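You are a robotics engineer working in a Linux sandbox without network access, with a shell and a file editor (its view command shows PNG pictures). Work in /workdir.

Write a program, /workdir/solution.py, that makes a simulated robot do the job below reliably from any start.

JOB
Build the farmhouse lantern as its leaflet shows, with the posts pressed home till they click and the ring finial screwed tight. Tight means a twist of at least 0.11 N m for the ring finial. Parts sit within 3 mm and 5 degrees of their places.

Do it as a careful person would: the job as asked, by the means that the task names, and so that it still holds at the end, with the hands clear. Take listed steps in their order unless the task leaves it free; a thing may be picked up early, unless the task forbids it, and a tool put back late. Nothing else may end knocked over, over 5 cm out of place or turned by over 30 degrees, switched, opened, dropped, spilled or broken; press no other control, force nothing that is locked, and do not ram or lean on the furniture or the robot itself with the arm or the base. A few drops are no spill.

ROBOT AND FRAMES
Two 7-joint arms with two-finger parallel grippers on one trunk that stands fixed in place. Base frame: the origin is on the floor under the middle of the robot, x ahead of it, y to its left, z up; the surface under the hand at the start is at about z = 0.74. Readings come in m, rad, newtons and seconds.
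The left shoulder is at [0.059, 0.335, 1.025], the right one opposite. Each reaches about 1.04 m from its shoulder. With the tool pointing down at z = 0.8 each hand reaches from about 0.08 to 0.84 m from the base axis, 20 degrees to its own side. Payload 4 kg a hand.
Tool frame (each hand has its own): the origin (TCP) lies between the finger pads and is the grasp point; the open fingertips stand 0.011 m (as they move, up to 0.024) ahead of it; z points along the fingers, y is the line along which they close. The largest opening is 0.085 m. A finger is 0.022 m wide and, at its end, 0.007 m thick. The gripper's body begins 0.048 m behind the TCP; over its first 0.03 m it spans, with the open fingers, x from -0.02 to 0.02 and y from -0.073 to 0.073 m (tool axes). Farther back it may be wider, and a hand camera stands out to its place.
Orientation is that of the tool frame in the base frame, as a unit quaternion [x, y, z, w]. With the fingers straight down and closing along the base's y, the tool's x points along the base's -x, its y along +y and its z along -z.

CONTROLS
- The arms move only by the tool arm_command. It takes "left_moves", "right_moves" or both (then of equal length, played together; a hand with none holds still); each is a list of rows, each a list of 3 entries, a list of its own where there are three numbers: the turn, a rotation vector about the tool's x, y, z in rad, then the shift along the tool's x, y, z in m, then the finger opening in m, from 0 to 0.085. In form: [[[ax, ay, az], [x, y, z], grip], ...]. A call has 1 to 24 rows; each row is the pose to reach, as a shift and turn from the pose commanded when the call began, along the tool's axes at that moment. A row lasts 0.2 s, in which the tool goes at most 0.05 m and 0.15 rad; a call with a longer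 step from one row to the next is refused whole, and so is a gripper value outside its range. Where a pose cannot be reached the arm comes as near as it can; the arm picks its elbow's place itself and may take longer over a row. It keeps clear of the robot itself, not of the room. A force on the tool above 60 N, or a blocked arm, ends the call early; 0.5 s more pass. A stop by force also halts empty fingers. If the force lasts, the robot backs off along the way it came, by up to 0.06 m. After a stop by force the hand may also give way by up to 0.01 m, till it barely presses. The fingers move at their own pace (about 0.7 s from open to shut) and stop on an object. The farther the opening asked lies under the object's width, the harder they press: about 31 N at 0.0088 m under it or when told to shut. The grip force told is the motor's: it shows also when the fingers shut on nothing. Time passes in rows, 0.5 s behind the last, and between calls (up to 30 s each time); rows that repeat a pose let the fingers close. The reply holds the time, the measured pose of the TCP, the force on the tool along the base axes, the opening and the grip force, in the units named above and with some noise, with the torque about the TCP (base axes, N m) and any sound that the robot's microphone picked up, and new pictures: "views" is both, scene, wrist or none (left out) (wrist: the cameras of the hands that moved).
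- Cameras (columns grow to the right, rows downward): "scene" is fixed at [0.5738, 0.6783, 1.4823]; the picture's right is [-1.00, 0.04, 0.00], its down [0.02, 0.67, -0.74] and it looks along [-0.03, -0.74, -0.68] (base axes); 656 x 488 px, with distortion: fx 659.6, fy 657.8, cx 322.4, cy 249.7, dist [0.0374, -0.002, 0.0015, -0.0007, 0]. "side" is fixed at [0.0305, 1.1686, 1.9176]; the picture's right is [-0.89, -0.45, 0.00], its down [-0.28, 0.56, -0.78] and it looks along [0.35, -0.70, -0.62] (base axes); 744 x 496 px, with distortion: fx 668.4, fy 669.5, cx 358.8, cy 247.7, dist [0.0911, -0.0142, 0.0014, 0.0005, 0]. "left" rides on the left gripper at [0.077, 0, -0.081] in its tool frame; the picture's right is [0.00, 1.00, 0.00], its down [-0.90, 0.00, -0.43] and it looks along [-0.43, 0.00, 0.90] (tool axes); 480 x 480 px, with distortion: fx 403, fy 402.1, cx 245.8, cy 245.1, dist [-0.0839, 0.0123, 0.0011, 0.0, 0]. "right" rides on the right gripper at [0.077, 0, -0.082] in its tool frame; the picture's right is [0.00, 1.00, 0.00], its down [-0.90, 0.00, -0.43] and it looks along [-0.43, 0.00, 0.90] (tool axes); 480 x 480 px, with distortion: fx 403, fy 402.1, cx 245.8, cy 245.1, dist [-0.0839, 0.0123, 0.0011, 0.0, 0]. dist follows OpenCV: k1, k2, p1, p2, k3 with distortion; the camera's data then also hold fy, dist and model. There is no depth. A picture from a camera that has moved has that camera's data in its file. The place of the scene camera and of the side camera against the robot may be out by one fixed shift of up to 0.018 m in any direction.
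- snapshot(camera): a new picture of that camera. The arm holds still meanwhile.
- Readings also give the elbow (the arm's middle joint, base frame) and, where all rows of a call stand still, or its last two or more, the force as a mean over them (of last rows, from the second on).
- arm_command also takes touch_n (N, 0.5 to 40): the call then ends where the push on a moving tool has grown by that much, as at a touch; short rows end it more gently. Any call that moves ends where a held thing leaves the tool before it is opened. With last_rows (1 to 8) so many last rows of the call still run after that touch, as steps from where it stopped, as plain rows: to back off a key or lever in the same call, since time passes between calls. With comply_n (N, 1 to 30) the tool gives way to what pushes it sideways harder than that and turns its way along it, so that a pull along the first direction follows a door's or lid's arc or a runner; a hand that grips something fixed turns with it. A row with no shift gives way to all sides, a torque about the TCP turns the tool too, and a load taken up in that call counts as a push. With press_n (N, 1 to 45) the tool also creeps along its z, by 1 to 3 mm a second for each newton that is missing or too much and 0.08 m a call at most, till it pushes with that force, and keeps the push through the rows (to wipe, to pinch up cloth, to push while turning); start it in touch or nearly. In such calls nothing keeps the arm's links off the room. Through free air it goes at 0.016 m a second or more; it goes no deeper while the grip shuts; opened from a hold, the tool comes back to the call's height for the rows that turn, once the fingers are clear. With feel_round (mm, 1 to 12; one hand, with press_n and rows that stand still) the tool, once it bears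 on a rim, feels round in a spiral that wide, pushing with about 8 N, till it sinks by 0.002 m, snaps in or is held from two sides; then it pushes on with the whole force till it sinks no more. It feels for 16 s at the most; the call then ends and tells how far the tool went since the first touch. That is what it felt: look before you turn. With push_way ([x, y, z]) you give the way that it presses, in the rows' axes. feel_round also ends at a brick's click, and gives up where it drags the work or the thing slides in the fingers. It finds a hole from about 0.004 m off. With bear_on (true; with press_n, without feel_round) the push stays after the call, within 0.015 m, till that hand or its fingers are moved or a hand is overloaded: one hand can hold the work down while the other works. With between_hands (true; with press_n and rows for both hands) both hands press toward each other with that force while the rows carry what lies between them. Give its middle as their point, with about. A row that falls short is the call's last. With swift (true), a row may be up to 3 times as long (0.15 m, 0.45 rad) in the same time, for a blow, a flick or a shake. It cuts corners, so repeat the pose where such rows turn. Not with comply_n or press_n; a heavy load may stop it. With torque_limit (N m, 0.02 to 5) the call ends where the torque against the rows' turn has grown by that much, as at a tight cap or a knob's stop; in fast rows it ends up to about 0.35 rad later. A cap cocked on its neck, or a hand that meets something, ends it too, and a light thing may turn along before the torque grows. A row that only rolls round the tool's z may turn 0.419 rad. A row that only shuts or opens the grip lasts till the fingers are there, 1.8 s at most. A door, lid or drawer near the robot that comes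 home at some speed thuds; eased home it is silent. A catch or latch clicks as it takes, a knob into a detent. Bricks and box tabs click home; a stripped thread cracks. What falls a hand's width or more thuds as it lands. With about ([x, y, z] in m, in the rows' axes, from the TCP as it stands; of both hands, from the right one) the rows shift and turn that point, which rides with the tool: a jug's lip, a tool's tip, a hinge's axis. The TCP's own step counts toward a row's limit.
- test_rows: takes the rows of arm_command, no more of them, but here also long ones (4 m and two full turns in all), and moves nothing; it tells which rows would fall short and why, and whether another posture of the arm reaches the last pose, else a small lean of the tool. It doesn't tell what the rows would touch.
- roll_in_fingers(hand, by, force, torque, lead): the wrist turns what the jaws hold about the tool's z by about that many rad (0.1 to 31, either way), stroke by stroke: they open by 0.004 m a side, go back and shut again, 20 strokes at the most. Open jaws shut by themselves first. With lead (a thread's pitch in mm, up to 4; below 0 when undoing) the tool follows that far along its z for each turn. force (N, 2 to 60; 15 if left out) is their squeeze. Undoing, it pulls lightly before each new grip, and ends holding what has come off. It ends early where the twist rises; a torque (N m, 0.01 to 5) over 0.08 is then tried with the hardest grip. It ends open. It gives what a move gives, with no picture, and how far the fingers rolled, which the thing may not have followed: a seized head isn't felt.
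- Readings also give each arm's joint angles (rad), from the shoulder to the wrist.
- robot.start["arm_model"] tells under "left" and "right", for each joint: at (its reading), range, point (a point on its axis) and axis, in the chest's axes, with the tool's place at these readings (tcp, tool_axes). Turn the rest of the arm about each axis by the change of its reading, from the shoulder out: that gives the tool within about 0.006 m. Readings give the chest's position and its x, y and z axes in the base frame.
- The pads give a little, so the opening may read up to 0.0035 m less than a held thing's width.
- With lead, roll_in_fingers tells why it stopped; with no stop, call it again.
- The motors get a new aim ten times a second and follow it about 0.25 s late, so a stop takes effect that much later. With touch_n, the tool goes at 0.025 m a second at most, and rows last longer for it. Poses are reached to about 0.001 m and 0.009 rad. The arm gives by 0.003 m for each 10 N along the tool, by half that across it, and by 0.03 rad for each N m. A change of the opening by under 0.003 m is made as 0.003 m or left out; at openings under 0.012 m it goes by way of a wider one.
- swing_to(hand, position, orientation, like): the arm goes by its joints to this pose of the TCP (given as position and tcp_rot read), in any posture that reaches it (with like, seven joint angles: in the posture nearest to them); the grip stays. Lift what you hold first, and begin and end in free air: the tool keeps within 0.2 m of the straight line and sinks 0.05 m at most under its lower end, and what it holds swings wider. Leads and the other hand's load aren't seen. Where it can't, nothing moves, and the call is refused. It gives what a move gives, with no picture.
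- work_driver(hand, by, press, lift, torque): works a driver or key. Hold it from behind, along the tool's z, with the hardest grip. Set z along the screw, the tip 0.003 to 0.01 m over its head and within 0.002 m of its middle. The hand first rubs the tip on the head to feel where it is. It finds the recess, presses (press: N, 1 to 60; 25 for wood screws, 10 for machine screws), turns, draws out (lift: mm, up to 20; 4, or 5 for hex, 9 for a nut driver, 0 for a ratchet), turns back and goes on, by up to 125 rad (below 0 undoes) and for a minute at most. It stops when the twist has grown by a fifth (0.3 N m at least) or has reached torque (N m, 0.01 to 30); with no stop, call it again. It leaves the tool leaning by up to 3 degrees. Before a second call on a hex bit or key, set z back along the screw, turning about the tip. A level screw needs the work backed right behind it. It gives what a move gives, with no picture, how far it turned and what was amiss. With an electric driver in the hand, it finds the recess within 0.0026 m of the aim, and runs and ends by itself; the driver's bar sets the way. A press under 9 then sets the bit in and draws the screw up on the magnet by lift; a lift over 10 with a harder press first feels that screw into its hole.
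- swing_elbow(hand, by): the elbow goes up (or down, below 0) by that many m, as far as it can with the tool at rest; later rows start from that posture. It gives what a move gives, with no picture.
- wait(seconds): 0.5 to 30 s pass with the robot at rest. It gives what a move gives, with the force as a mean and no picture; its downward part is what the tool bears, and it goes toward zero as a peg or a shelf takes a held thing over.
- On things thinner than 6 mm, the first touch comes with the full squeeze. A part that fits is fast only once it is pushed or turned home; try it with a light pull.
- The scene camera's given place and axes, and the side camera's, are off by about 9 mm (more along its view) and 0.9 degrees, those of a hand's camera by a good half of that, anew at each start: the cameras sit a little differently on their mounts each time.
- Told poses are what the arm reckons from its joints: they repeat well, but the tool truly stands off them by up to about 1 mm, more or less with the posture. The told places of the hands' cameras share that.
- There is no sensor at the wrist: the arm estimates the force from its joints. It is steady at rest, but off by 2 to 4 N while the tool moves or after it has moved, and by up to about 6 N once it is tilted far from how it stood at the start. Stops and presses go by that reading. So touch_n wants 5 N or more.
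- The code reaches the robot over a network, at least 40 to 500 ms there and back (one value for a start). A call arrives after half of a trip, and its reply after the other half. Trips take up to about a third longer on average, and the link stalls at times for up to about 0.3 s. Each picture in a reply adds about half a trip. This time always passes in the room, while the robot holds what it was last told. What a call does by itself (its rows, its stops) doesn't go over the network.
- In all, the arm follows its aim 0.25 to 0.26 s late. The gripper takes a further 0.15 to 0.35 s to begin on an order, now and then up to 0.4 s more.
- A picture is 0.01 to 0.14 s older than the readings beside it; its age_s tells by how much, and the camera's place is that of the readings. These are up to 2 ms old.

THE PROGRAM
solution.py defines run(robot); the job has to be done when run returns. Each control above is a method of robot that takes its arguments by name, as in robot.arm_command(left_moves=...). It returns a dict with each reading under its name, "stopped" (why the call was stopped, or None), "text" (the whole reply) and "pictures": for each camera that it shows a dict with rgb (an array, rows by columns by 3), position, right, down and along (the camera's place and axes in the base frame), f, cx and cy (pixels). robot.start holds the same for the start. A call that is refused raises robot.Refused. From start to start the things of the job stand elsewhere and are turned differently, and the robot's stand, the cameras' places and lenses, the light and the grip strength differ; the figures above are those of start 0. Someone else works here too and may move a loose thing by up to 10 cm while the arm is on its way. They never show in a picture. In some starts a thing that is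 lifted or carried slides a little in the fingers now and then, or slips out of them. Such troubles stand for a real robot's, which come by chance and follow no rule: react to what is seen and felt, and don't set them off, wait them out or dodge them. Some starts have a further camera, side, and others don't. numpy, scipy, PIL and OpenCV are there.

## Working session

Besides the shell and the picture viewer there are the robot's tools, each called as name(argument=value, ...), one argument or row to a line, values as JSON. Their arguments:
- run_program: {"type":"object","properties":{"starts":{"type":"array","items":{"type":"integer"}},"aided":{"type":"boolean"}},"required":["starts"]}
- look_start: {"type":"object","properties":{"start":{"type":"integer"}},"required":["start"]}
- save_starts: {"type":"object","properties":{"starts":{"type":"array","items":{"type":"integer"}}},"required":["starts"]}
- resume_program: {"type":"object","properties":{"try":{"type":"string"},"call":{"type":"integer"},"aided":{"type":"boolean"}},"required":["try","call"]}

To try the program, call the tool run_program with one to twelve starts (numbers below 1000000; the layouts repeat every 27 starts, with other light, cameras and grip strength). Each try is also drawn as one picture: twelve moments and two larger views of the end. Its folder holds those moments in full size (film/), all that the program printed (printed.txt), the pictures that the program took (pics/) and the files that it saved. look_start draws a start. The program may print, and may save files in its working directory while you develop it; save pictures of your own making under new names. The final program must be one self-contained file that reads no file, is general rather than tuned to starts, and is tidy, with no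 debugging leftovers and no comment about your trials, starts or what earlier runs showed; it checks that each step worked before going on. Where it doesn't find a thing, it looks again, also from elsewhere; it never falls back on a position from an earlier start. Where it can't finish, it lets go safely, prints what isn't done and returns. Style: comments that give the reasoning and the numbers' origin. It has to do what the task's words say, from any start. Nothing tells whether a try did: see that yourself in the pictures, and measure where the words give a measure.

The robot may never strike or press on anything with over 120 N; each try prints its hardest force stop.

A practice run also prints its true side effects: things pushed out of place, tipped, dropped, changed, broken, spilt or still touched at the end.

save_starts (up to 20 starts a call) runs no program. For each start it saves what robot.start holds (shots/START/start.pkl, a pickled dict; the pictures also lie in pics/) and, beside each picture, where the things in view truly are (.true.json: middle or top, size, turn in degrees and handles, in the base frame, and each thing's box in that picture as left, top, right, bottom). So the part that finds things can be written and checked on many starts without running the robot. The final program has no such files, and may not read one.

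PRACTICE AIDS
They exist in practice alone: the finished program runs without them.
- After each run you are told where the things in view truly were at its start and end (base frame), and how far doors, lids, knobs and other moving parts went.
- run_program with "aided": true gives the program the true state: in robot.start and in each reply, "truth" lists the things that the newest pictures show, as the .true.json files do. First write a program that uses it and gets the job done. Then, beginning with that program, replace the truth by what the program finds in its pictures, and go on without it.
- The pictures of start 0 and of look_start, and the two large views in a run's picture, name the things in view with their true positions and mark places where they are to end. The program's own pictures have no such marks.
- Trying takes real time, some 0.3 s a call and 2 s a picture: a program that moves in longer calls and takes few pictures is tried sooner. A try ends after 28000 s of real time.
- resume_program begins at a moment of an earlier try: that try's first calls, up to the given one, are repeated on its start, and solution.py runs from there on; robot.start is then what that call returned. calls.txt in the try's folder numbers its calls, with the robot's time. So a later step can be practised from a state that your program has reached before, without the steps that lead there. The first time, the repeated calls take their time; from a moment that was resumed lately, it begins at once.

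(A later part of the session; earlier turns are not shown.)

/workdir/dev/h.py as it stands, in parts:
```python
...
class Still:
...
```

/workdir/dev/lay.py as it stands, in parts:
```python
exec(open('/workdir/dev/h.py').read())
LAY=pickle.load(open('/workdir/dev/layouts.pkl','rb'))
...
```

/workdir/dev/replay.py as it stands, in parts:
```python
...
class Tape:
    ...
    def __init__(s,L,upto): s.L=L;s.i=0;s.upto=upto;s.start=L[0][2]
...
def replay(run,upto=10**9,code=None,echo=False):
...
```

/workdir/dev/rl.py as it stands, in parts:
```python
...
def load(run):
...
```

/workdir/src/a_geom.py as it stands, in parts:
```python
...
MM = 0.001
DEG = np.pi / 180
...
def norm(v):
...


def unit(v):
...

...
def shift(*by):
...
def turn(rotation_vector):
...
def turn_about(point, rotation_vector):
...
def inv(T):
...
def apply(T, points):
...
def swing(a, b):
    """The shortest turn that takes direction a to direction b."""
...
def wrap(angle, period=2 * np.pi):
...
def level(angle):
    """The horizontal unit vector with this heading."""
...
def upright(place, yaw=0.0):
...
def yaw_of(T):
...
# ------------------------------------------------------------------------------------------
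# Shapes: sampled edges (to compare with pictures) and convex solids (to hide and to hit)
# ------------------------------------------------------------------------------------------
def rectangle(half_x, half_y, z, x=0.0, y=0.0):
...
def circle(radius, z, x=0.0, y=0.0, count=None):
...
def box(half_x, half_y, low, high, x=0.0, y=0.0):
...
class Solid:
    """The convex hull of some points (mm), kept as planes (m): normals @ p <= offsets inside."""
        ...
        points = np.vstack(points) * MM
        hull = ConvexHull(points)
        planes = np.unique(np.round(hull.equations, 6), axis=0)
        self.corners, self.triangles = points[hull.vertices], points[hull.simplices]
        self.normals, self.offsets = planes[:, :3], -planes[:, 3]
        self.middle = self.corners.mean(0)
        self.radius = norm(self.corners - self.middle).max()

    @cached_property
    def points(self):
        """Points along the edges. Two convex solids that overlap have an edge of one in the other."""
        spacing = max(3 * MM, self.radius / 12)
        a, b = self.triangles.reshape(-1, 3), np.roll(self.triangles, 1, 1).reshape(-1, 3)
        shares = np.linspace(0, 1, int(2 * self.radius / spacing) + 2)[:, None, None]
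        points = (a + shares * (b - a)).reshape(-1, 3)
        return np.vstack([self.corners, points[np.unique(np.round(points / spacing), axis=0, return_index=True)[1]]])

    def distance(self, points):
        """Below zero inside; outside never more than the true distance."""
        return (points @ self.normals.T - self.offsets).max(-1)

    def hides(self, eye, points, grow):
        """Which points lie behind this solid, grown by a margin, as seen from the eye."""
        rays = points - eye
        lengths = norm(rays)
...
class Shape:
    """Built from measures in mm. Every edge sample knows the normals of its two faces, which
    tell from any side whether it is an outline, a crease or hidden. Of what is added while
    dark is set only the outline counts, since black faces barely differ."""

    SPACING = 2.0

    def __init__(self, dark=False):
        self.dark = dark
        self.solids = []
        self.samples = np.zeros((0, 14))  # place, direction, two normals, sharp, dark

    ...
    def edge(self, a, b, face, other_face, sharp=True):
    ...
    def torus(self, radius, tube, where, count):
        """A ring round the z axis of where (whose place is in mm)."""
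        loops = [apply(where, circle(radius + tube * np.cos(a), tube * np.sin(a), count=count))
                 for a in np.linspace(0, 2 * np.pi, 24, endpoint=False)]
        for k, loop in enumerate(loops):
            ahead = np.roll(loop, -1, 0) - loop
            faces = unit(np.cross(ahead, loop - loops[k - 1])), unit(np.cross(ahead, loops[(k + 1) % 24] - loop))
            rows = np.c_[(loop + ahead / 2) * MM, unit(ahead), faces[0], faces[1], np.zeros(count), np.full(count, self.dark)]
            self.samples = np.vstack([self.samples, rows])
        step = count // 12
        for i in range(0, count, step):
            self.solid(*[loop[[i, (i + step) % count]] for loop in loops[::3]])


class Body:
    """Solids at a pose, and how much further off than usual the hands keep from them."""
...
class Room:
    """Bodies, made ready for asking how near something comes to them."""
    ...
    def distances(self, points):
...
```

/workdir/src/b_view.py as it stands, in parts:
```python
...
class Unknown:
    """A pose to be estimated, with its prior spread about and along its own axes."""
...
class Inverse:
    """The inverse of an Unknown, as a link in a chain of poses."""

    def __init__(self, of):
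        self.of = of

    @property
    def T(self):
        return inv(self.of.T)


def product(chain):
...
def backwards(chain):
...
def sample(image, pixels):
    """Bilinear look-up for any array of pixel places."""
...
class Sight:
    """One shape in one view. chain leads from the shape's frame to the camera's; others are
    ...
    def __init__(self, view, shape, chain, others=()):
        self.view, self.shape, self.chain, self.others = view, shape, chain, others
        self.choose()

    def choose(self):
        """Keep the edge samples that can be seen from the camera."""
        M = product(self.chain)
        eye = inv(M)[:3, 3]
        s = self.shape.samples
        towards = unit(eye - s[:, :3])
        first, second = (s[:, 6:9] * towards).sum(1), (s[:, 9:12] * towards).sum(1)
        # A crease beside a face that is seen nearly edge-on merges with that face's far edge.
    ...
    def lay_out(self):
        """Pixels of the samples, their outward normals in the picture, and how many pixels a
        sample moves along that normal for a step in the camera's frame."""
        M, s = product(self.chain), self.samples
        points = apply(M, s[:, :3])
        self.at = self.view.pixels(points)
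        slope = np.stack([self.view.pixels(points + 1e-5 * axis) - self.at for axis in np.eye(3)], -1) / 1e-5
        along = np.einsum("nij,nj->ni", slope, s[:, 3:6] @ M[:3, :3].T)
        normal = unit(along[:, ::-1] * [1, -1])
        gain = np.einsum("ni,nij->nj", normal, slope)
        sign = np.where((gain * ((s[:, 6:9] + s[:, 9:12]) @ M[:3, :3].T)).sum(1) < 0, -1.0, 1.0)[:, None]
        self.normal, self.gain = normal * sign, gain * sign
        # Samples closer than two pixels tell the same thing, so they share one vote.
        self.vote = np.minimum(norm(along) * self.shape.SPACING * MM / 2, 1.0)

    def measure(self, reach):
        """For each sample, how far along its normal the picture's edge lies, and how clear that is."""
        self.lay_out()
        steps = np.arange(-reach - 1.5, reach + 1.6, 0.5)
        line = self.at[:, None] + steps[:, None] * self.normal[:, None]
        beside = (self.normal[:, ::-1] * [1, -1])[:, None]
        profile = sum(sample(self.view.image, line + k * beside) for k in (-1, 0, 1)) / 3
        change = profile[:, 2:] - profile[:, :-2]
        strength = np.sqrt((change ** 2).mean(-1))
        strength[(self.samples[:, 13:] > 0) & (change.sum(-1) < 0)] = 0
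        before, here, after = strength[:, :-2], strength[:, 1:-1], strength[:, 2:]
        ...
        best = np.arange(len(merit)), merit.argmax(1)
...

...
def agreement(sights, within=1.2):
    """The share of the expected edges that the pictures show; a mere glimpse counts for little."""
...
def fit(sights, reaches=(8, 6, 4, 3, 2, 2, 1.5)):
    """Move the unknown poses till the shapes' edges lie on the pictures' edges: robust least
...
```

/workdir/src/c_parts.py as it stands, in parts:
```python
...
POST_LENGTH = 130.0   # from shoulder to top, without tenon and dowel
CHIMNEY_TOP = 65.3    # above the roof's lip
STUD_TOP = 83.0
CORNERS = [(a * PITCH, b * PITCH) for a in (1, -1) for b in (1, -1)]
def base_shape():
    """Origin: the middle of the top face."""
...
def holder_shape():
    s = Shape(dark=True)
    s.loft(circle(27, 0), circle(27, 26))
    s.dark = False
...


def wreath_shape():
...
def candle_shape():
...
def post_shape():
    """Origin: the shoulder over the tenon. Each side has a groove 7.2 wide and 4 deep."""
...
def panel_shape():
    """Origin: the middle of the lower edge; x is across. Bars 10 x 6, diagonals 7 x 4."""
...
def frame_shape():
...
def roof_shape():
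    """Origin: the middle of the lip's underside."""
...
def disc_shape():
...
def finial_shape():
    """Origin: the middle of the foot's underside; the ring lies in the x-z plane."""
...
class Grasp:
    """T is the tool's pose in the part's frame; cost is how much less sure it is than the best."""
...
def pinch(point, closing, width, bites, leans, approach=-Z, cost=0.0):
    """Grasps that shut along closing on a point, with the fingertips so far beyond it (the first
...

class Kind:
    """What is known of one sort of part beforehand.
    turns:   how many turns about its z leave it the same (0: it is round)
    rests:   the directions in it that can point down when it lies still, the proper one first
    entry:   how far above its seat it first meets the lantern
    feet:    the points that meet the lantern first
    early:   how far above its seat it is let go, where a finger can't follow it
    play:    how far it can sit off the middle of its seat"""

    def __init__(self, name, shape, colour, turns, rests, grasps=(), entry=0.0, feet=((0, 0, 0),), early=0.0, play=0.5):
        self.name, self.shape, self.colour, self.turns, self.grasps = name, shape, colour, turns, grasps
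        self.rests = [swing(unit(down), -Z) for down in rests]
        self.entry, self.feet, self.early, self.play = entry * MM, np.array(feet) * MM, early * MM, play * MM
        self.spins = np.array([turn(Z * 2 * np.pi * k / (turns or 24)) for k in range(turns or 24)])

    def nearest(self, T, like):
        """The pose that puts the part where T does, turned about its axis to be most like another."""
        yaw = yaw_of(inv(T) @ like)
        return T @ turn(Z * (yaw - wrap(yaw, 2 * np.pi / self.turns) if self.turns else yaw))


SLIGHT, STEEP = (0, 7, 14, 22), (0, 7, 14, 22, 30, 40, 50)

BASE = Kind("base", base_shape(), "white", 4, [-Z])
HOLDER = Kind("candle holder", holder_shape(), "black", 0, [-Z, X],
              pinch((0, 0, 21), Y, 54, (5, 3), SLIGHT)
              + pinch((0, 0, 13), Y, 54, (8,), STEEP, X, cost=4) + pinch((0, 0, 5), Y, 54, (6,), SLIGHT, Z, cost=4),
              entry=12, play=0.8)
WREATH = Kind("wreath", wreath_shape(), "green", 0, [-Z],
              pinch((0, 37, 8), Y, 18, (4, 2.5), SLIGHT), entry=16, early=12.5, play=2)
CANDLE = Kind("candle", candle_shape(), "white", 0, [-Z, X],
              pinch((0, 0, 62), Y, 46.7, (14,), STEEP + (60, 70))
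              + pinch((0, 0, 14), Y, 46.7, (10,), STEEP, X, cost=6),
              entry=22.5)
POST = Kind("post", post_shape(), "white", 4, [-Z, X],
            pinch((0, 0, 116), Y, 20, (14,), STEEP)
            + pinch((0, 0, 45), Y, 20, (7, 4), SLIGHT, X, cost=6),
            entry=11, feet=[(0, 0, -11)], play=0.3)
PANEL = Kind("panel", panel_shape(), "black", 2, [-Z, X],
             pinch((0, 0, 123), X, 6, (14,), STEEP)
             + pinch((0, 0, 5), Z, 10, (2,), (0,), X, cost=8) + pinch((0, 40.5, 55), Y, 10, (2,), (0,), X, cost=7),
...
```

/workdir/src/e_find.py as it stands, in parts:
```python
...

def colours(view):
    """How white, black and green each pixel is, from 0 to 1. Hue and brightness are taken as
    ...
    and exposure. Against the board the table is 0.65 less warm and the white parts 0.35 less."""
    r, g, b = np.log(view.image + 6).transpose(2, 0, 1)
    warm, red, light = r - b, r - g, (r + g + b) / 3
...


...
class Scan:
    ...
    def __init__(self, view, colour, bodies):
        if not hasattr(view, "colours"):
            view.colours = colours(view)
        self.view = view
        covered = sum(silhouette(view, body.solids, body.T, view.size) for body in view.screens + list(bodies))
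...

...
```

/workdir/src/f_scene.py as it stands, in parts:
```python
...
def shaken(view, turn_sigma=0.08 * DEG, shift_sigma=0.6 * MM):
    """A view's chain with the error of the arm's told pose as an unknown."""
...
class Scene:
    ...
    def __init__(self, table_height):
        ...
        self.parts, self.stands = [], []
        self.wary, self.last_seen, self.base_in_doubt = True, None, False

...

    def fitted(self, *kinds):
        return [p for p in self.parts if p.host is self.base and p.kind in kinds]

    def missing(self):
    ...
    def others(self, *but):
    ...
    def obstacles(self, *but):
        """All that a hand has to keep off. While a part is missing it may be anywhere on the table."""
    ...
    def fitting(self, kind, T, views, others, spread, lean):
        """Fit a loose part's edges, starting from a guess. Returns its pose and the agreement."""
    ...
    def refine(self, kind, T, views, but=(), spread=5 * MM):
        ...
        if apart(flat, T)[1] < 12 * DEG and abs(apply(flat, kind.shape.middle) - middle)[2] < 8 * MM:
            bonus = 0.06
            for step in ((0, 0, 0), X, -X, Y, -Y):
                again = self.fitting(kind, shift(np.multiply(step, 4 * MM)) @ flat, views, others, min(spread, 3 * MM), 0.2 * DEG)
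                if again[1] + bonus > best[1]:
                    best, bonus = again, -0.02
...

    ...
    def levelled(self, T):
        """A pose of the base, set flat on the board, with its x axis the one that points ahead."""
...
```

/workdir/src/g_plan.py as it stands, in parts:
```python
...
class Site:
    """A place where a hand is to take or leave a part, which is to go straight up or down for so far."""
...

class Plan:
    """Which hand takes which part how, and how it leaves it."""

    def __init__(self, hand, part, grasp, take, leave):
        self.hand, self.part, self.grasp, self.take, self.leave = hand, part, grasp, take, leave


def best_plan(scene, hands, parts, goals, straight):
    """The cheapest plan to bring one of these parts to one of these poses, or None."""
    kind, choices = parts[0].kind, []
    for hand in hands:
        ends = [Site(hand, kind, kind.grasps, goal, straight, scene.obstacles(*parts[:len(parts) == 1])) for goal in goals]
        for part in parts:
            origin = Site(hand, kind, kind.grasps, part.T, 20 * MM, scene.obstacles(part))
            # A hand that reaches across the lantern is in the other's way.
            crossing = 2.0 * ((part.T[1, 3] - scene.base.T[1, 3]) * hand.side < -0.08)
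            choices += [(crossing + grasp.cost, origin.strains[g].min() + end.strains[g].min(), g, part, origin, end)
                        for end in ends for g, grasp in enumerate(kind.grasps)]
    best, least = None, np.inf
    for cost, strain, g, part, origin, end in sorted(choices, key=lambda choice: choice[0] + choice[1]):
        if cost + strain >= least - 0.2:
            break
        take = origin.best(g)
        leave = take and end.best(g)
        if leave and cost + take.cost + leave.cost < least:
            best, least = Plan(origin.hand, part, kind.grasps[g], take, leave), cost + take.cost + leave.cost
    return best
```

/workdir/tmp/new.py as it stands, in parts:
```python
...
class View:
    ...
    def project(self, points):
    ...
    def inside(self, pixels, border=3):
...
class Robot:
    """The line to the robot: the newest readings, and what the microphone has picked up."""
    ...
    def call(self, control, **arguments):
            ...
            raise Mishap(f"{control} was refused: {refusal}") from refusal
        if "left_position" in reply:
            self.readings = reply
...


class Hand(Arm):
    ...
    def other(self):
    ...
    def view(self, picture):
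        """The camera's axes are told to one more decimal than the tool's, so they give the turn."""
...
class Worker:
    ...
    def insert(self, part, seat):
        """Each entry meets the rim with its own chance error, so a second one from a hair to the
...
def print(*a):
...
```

View /workdir/tmp/a.png

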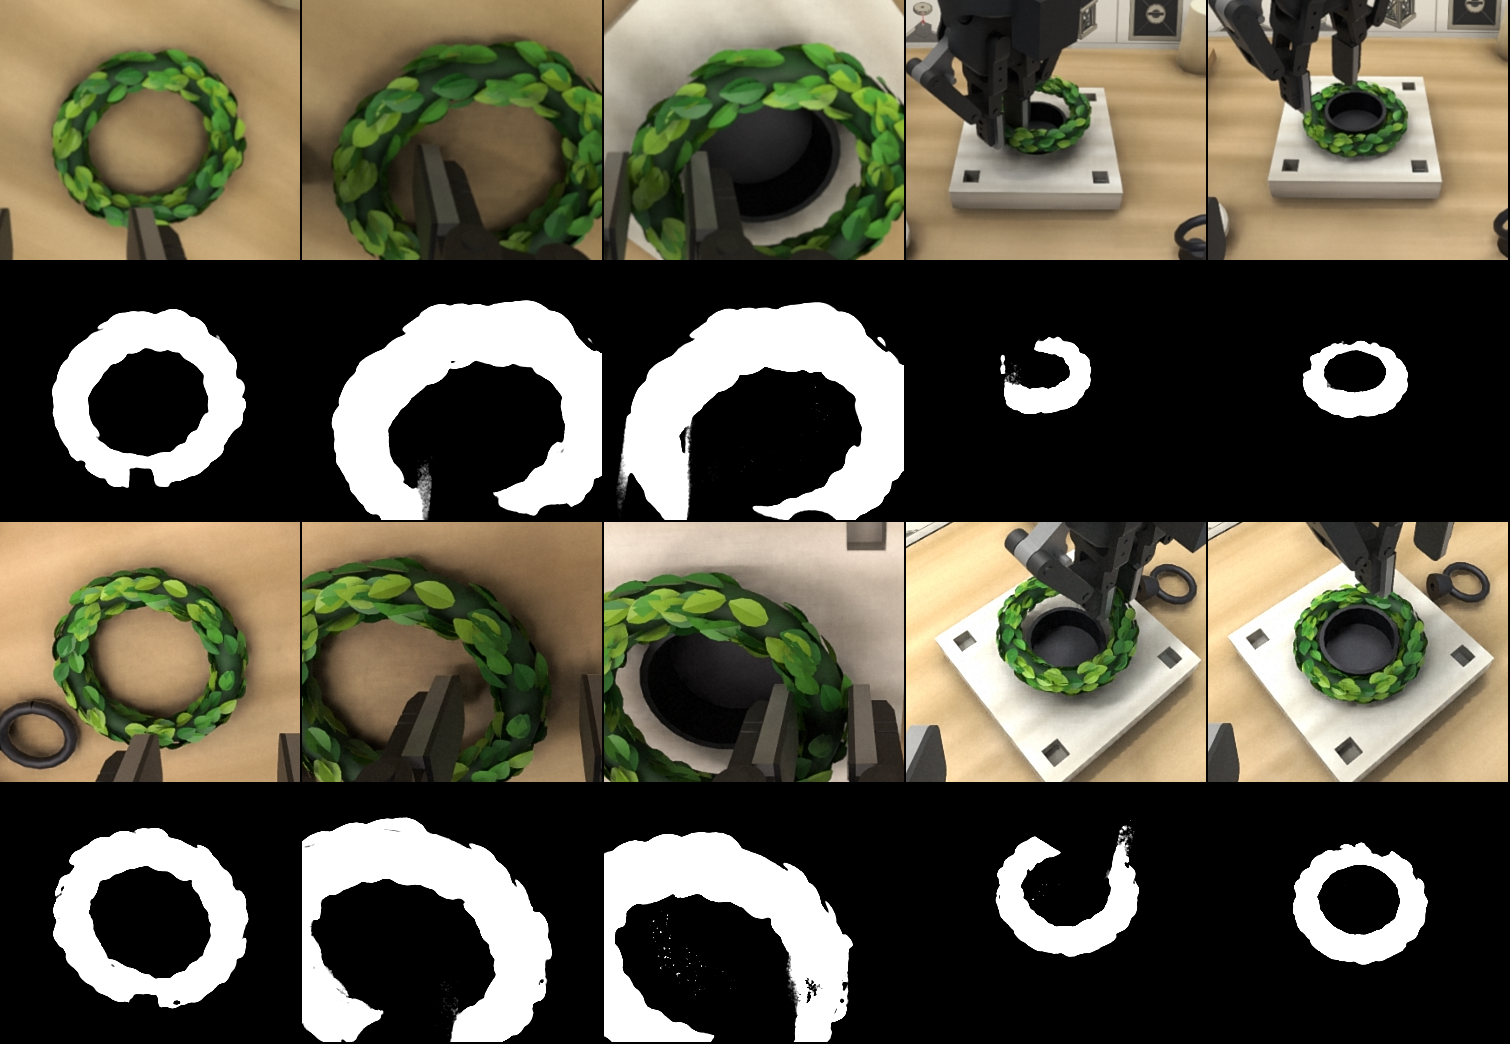

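```bash
cd /workdir; cp -r src old/src_020; python3 - <<'E'
def sub(p,a,b,n=1):
    s=open(p).read();assert s.count(a)>=1,(p,a);open(p,'w').write(s.replace(a,b) if n==0 else s.replace(a,b,n))
p='src/a_geom.py'
sub(p,'''"""Points along the edges. Two convex solids that overlap have an edge of one in the other."""''','''"""Its middle and points along its edges. Of two solids that overlap, one has some in the other."""''')
sub(p,"return np.vstack([self.corners, points[","return np.vstack([self.middle, self.corners, points[")
sub(p,'''    dark is set only the outline counts, since black faces barely differ."""''','''    dark is set only the outline counts, since black faces barely differ. A leafy shape is
    matched to the green in a picture, smoothed over the size of its leaves."""''')
sub(p,'''    def __init__(self, dark=False):
        self.dark = dark
''','''    def __init__(self, dark=False, leaves=0.0):
        self.dark, self.leaves = dark, leaves * MM
''')
p='src/b_view.py'
sub(p,'''    @property
    def T(self):
        return product(self.chain)

    def pixels''','''    @cached_property
    def colours(self):
        return colours(self.image)

    @property
    def T(self):
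        return product(self.chain)

    def pixels''')
sub(p,'''        self.view, self.shape, self.chain, self.others = view, shape, chain, others
        self.choose()
''','''        self.view, self.shape, self.chain, self.others = view, shape, chain, others
        self.grain = max(1.0, shape.leaves * view.focal[0] / max(product(chain)[2, 3], 0.05))   # pixels that count as one
        self.choose()

    @cached_property
    def image(self):
        if not self.shape.leaves:
            return self.view.image
        return cv2.GaussianBlur(40 * (1 - self.view.colours["green"]), (0, 0), 0.4 * self.grain)[..., None]
''')
sub(p,'''        self.normal, self.gain = normal * sign, gain * sign
''','''        self.normal, self.gain = normal * sign * self.grain, gain * sign / self.grain
''')
sub(p,"self.shape.SPACING * MM / 2, 1.0)","self.shape.SPACING * MM / (2 * self.grain), 1.0)")
sub(p,"sample(self.view.image, line + k * beside)","sample(self.image, line + k * beside)")
p='src/e_find.py'
sub(p,"def colours(view):","def colours(image):")
sub(p,"np.log(view.image + 6)","np.log(image + 6)")
sub(p,'''        if not hasattr(view, "colours"):
            view.colours = colours(view)
''','')
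p='src/c_parts.py'
sub(p,'''    s = Shape(dark=True)
    s.torus(37, 8,''','''    s = Shape(dark=True, leaves=4)
    s.torus(37, 8,''')
E
cat > tmp/t.py <<'E'
import sys;sys.path.insert(0,'dev')
from replay import *
exec(open('dev/h.py').read())
import builtins
cases=[]
for run in ('020_start21','020_start0','020_start104','020_start105'):
    log=open(f'runs/{run}/log.txt').read().split('\n')
    ns=[int(l[1:].split()[0]) for l in log if 'refine wreath' in l or 'measure wreath' in l]
    L=load(run);G,W=replay(run,ns[0]-1)
    line=Robot(Still(L[0][2]))
    for h,g in zip(line.hands,W.hands): h.mount=g.mount
    for k,n in enumerate(ns):
        if k in (3,4): continue
        for m in ([n] if k<3 else [n-1,n]):
            r=L[m][2];(c,p),=r['pictures'].items()
            j=m
            while 'left_position' not in L[j][2]: j-=1
            line.readings=L[j][2];v=line.hands[c=='right'].view(p)
            t=r['truth'];t=t['things'] if isinstance(t,dict) else t;t=[x for x in t if 'boxwood' in x['name']]
            if t: cases.append((run,m,k,v,np.array(t[0]['centre']),W.scene.base.T))
for R,r,z in ((37,8,8),(37,9,8),(37.5,9,8.5),(37.5,9.5,8.5),(38,9,9)):
    s=Shape(dark=True,leaves=4);s.torus(R,r,shift(0,0,z),96);E=[];A=[]
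    for run,m,k,v,c,B in cases:
        u=Unknown(shift(c-[0.002,-0.002,0.008]),[0.2*DEG,0.2*DEG,1e-3],[5*MM,5*MM,0.3*MM])
        S=[Sight(v,s,backwards(v.chain)+[u],[Body(HOLDER.shape.solids,B@shift(0,0,-0.012))] if k>3 else [])];fit(S,np.geomspace(6,1.5,7));E.append((u.T[:3,3]-c)[:2]*1000);A.append(agreement(S))
        S[0].measure(2);E[-1]=np.r_[E[-1],np.average(S[0].offset,weights=S[0].clear+1e-9)*4]
    E=np.array(E);print(R,r,z,'mean',E.mean(0),'rms',E.std(0),'max',np.abs(E).max(0),'agree',np.round(np.percentile(A,[0,50,100]),2))
    if R==37.5 and r==9: print(np.c_[[c[2] for c in cases],E].round(1).tolist())
E
OMP_NUM_THREADS=1 python3 tmp/t.py 2>&1 | tail -12 | cut -c1-700
```

```text
37 8 8 mean [-0.37  0.62  0.89] rms [0.56 0.55 0.29] max [1.61 1.75 1.47] agree [0.64 0.77 0.8 ]
37 9 8 mean [-0.16  0.35 -0.14] rms [0.45 0.47 0.28] max [0.85 1.3  0.5 ] agree [0.71 0.78 0.82]
37.5 9 8.5 mean [-0.23  0.33 -0.35] rms [0.43 0.51 0.24] max [1.03 1.25 0.69] agree [0.71 0.78 0.82]
[[0.0, -0.1, 0.3, -0.6], [1.0, -0.5, 0.0, -0.7], [2.0, -0.0, -0.4, -0.4], [5.0, -1.0, -0.5, -0.4], [5.0, -0.9, -0.1, 0.3], [0.0, -0.0, 0.2, -0.5], [1.0, 0.0, 0.7, -0.4], [2.0, -0.1, 0.8, -0.3], [5.0, 0.0, 0.4, -0.3], [5.0, 0.1, -0.6, 0.1], [0.0, -0.4, 0.1, -0.4], [1.0, -0.3, 0.3, -0.5], [2.0, -0.8, 0.8, -0.2], [5.0, -0.8, 0.2, -0.2], [5.0, -0.2, -0.0, -0.3], [0.0, 0.4, 1.2, -0.5], [1.0, 0.5, 1.0, -0.6], [2.0, 0.3, 0.7, -0.4], [5.0, -0.0, 0.5, -0.4], [5.0, -0.7, 1.1, 0.1]]
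37.5 9.5 8.5 mean [-0.17  0.38 -0.87] rms [0.42 0.58 0.24] max [1.01 1.32 1.18] agree [0.71 0.78 0.83]
38 9 9 mean [-0.45  0.38 -0.58] rms [0.42 0.64 0.21] max [1.25 1.37 0.86] agree [0.7  0.78 0.82]
```

```bash
cd /workdir; python3 - <<'E'
def sub(p,a,b,n=1):
    s=open(p).read();assert s.count(a)>=1,(p,a);open(p,'w').write(s.replace(a,b) if n==0 else s.replace(a,b,n))
p='src/a_geom.py'
sub(p,'''        """A ring round the z axis of where (whose place is in mm)."""
        loops = [apply(where, circle(radius + tube * np.cos(a), tube * np.sin(a), count=count))
                 for a in np.linspace(0, 2 * np.pi, 24, endpoint=False)]
        for k, loop in enumerate(loops):
''','''        """A ring round the z axis of where (whose place is in mm). Leaves stand off by a quarter of their size."""
        def surface(tube, many):
            return [apply(where, circle(radius + tube * np.cos(a), tube * np.sin(a), count=count))
                    for a in np.linspace(0, 2 * np.pi, many, endpoint=False)]

        loops = surface(tube + self.leaves / MM / 4, 24)
        for k, loop in enumerate(loops):
''')
sub(p,"for loop in loops[::3]])","for loop in surface(tube, 8)])")

p='src/c_parts.py'
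s=open(p).read();a=s.index('class Kind:')
s=s[:a]+'''class Kind:
    """What is known of one sort of part beforehand.
    turns:   how many turns about its z leave it the same (0: it is round)
    rests:   the directions in it that can point down when it lies still, the proper one first
    grasps:  those in which it can be set into the lantern
    lifts:   further grasps, for when it has fallen over
    entry:   how far above its seat it first meets the lantern
    feet:    the points that meet the lantern first
    early:   how far above its seat the way straight down ends
    play:    how far it can sit off the middle of its seat"""

    def __init__(self, name, shape, colour, turns, rests, grasps=(), lifts=(), entry=0.0, feet=((0, 0, 0),), early=0.0, play=0.5):
        self.name, self.shape, self.colour, self.turns = name, shape, colour, turns
        self.grasps, self.lifts = list(grasps), list(lifts) + list(grasps)
        self.rests = [swing(unit(down), -Z) for down in rests]
        self.entry, self.feet, self.early, self.play = entry * MM, np.array(feet) * MM, early * MM, play * MM
        self.spins = np.array([turn(Z * 2 * np.pi * k / (turns or 24)) for k in range(turns or 24)])

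    def nearest(self, T, like):
        """The pose that puts the part where T does, turned about its axis to be most like another."""
        yaw = yaw_of(inv(T) @ like)
        return T @ turn(Z * (yaw - wrap(yaw, 2 * np.pi / self.turns) if self.turns else yaw))


SLIGHT, STEEP = (0, 7, 14, 22), (0, 7, 14, 22, 30, 40, 50)

BASE = Kind("base", base_shape(), "white", 4, [-Z])
HOLDER = Kind("candle holder", holder_shape(), "black", 0, [-Z, X],
              pinch((0, 0, 21), Y, 54, (5, 3), SLIGHT),
              pinch((0, 0, 13), Y, 54, (8,), STEEP, X) + pinch((0, 0, 5), Y, 54, (4,), STEEP, Z),
              entry=12, play=0.8)
# The finger inside the wreath meets the holder's rim, so the wreath drops the last 12.5 mm.
WREATH = Kind("wreath", wreath_shape(), "green", 0, [-Z],
              pinch((0, 37, 8), Y, 18, (4, 2.5), SLIGHT), entry=16, early=12.5, play=3)
CANDLE = Kind("candle", candle_shape(), "white", 0, [-Z, X],
              pinch((0, 0, 58), Y, 46.7, (16, 10), STEEP),
              pinch((0, 0, 14), Y, 46.7, (10,), SLIGHT, X) + pinch((0, 0, 45), Y, 46.7, (10,), STEEP, X),
              entry=22.5)
POST = Kind("post", post_shape(), "white", 4, [-Z, X],
            pinch((0, 0, 110), Y, 20, (18,), STEEP),
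            pinch((0, 0, 45), Y, 20, (7, 4), SLIGHT, X) + pinch((0, 0, 20), Y, 20, (6, 3), SLIGHT, X, cost=1),
            entry=11, feet=[(0, 0, -11)], play=0.3)
PANEL = Kind("panel", panel_shape(), "black", 2, [-Z, X],
             pinch((0, 0, 122), X, 6, (14,), STEEP),
             pinch((0, 0, 5), Z, 10, (2,), (0,), X, cost=1) + pinch((0, 40.5, 55), Y, 10, (2,), (0,), X)
             + pinch((0, -40.5, 55), Y, 10, (2,), (0,), X),
             entry=POST_LENGTH, feet=[(0, 43, 0), (0, -43, 0)])
FRAME = Kind("top frame", frame_shape(), "white", 4, [-Z],
             pinch((0, 54, 7), Y, 28, (3.5, 1.5, 0), SLIGHT + (30,)),
             entry=11, feet=[(x, y, 0) for x, y in CORNERS])
ROOF = Kind("roof", roof_shape(), "black", 4, [-Z, (0.8, 0, 0.6)],
            pinch((0, 0, 56), Y, 32, (8, 5), STEEP + (65, 80, 95)),
            entry=8, feet=rectangle(38, 38, 0), play=1.2)
DISC = Kind("disc", disc_shape(), "white", 0, [-Z],
            pinch((0, 0, 5), Y, 50, (5, 3, 1.5), SLIGHT), entry=STUD_TOP - CHIMNEY_TOP)
# The finial is held square on, so that a roll of the wrist turns it. Its thread is 6 turns of 1 mm.
FINIAL = Kind("ring finial", finial_shape(), "black", 2, [-Z, (0, 1, 0.155)],
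              pinch((0, 0, 32.3), Y, 6.6, (17,), (0,)),
              pinch((0, 0, 32.3), X, 42.6, (4, 2.5, 1), SLIGHT + (30, 38, 45), Y),
              entry=STUD_TOP - CHIMNEY_TOP - 10, early=6.3)
'''
open(p,'w').write(s)

p='src/f_scene.py'
sub(p,"self.wary, self.last_seen, self.base_in_doubt = True, None, False","self.wary, self.last_seen = True, None")
sub(p,'''    def fitted(self, *kinds):
        return [p for p in self.parts if p.host is self.base and p.kind in kinds]
''','''    def fitted(self, *kinds):
        return [p for p in self.parts if p.host is self.base and (p.kind in kinds or not kinds)]
''')
sub(p,'''            bonus = 0.06
            for step in ((0, 0, 0), X, -X, Y, -Y):
                again = self.fitting(kind, shift(np.multiply(step, 4 * MM)) @ flat, views, others, min(spread, 3 * MM), 0.2 * DEG)
''','''            bonus, radius = 0.06, norm(apply(flat, kind.shape.corners) - middle)[0] and norm((apply(flat, kind.shape.corners) - middle)[:, :2]).max()
            steps = [shift(4 * MM * np.array(way)) for way in ((0, 0, 0), X, -X, Y, -Y)]
            steps += [turn_about(middle, Z * by * MM / radius) for by in (5, -5, 10)]
            for step in steps:
                again = self.fitting(kind, step @ flat, views, others, min(spread, 3 * MM), 0.2 * DEG)
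''')
sub(p,"bonus, radius = 0.06, norm(apply(flat, kind.shape.corners) - middle)[0] and norm(","bonus, radius = 0.06, norm(")
s=open(p).read()
s+='''
    def follow_lantern(self, views):
        """Fit the base anew, with all that is built on it. False if it isn't near where it was."""
        def attempt(step):
            base = Unknown(self.levelled(self.base.T) @ step, [0.05 * DEG, 0.05 * DEG, 5 * DEG], [10 * MM, 10 * MM, 1 * MM])
            chains = {self.base: [base], **{part: [base, part.local] for part in self.fitted()}}
            bodies = {part: Body(part.kind.shape.solids, product(chains.get(part, [part.T]))) for part in self.parts}
            eyes = [backwards(shaken(view)) for view in views]
            sights = [Sight(view, part.kind.shape, eye + chain, [body for p, body in bodies.items() if p is not part])
                      for part, chain in chains.items() if part.kind.colour == "white" for view, eye in zip(views, eyes)]
            fit(sights, np.geomspace(12, 1.5, 8))
            return agreement(sights), base.T

        steps = [np.eye(4)] + [upright(12 * MM * level(k * np.pi / 3), yaw * DEG) for k in range(6) for yaw in (-7, 7)]
        for step in steps:
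            score, T = attempt(step)
            if score > 0.7:
                self.base.local = T
                return True
        return False

    def bare_spots(self, view, count=3):
        """Places on the board with room round them, on which a picture shows nothing, not even a shadow's edge."""
        grid = apply(self.board, [(x, y, 0) for x in np.arange(-0.12, 0.121, 0.02) for y in np.arange(-0.38, 0.381, 0.02)])
        room = Room(self.others() + self.stands + [Body([Solid(box(110, 110, -24, 200))], self.base.T)]).distances(grid + 10 * MM * Z).min(1)
        light = cv2.GaussianBlur(np.log(view.image.mean(2) + 6), (0, 0), 1.0)
        edges = cv2.morphologyEx(light, cv2.MORPH_GRADIENT, np.ones((5, 5)))
        pixels = view.project(grid[:, None] + np.vstack([circle(r, 0, count=24) for r in (3, 8, 13, 18, 23)]) * MM)
        cost = sample(edges, pixels).max(1) / 0.03 + np.maximum(0.07 - room, 0) / 0.008 + np.maximum(grid[:, 0] - 0.6, 0) / 0.06
        spots = []
        for k in np.argsort(cost):
            if room[k] > 0.03 and view.inside(pixels[k]).all() and all(norm(grid[k] - spot) > 0.05 for spot in spots):
                spots.append(grid[k])
        return spots[:count]
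'''
open(p,'w').write(s)

p='src/g_plan.py'
s=open(p).read();a=s.index('class Plan:')
s=s[:a]+'''class Plan:
    """Which hand takes which part how, and how it leaves it."""

    def __init__(self, hand, part, grasp, take, leave):
        self.hand, self.part, self.grasp, self.take, self.leave = hand, part, grasp, take, leave


def crossing(scene, hand, part):
    """A hand that reaches across the lantern is in the other's way."""
    return 2.0 * ((part.T[1, 3] - scene.base.T[1, 3]) * hand.side < -0.08)


def best_plan(scene, hands, parts, grasps, goals, straight):
    """The cheapest plan to bring one of these parts to one of these poses, or None."""
    kind, choices = parts[0].kind, []
    for hand in hands:
        ends = [Site(hand, kind, grasps, goal, straight, scene.obstacles(*parts[:len(parts) == 1])) for goal in goals]
        for part in parts:
            origin = Site(hand, kind, grasps, part.T, 20 * MM, scene.obstacles(part))
            choices += [(crossing(scene, hand, part) + grasp.cost, origin.strains[g].min() + end.strains[g].min(), g, part, origin, end)
                        for end in ends for g, grasp in enumerate(grasps)]
    best, least = None, np.inf
    for cost, strain, g, part, origin, end in sorted(choices, key=lambda choice: choice[0] + choice[1]):
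        if cost + strain >= least - 0.2:
            break
        take = origin.best(g)
        leave = take and end.best(g)
        if leave and cost + take.cost + leave.cost < least:
            best, least = Plan(origin.hand, part, grasps[g], take, leave), cost + take.cost + leave.cost
    return best


def held_plan(scene, hand, goals, straight):
    """The cheapest plan to leave what a hand holds, as it holds it, at one of these poses, or None."""
    part = hand.load
    grasp = Grasp(inv(part.local), part.width, 0.0)
    stances = [Site(hand, part.kind, [grasp], goal, straight, scene.obstacles(part)).best(0) for goal in goals]
    leave = min(filter(None, stances), key=lambda stance: stance.cost, default=None)
    return leave and Plan(hand, part, grasp, None, leave)
'''
open(p,'w').write(s)
E
```

```text
(no output)
```

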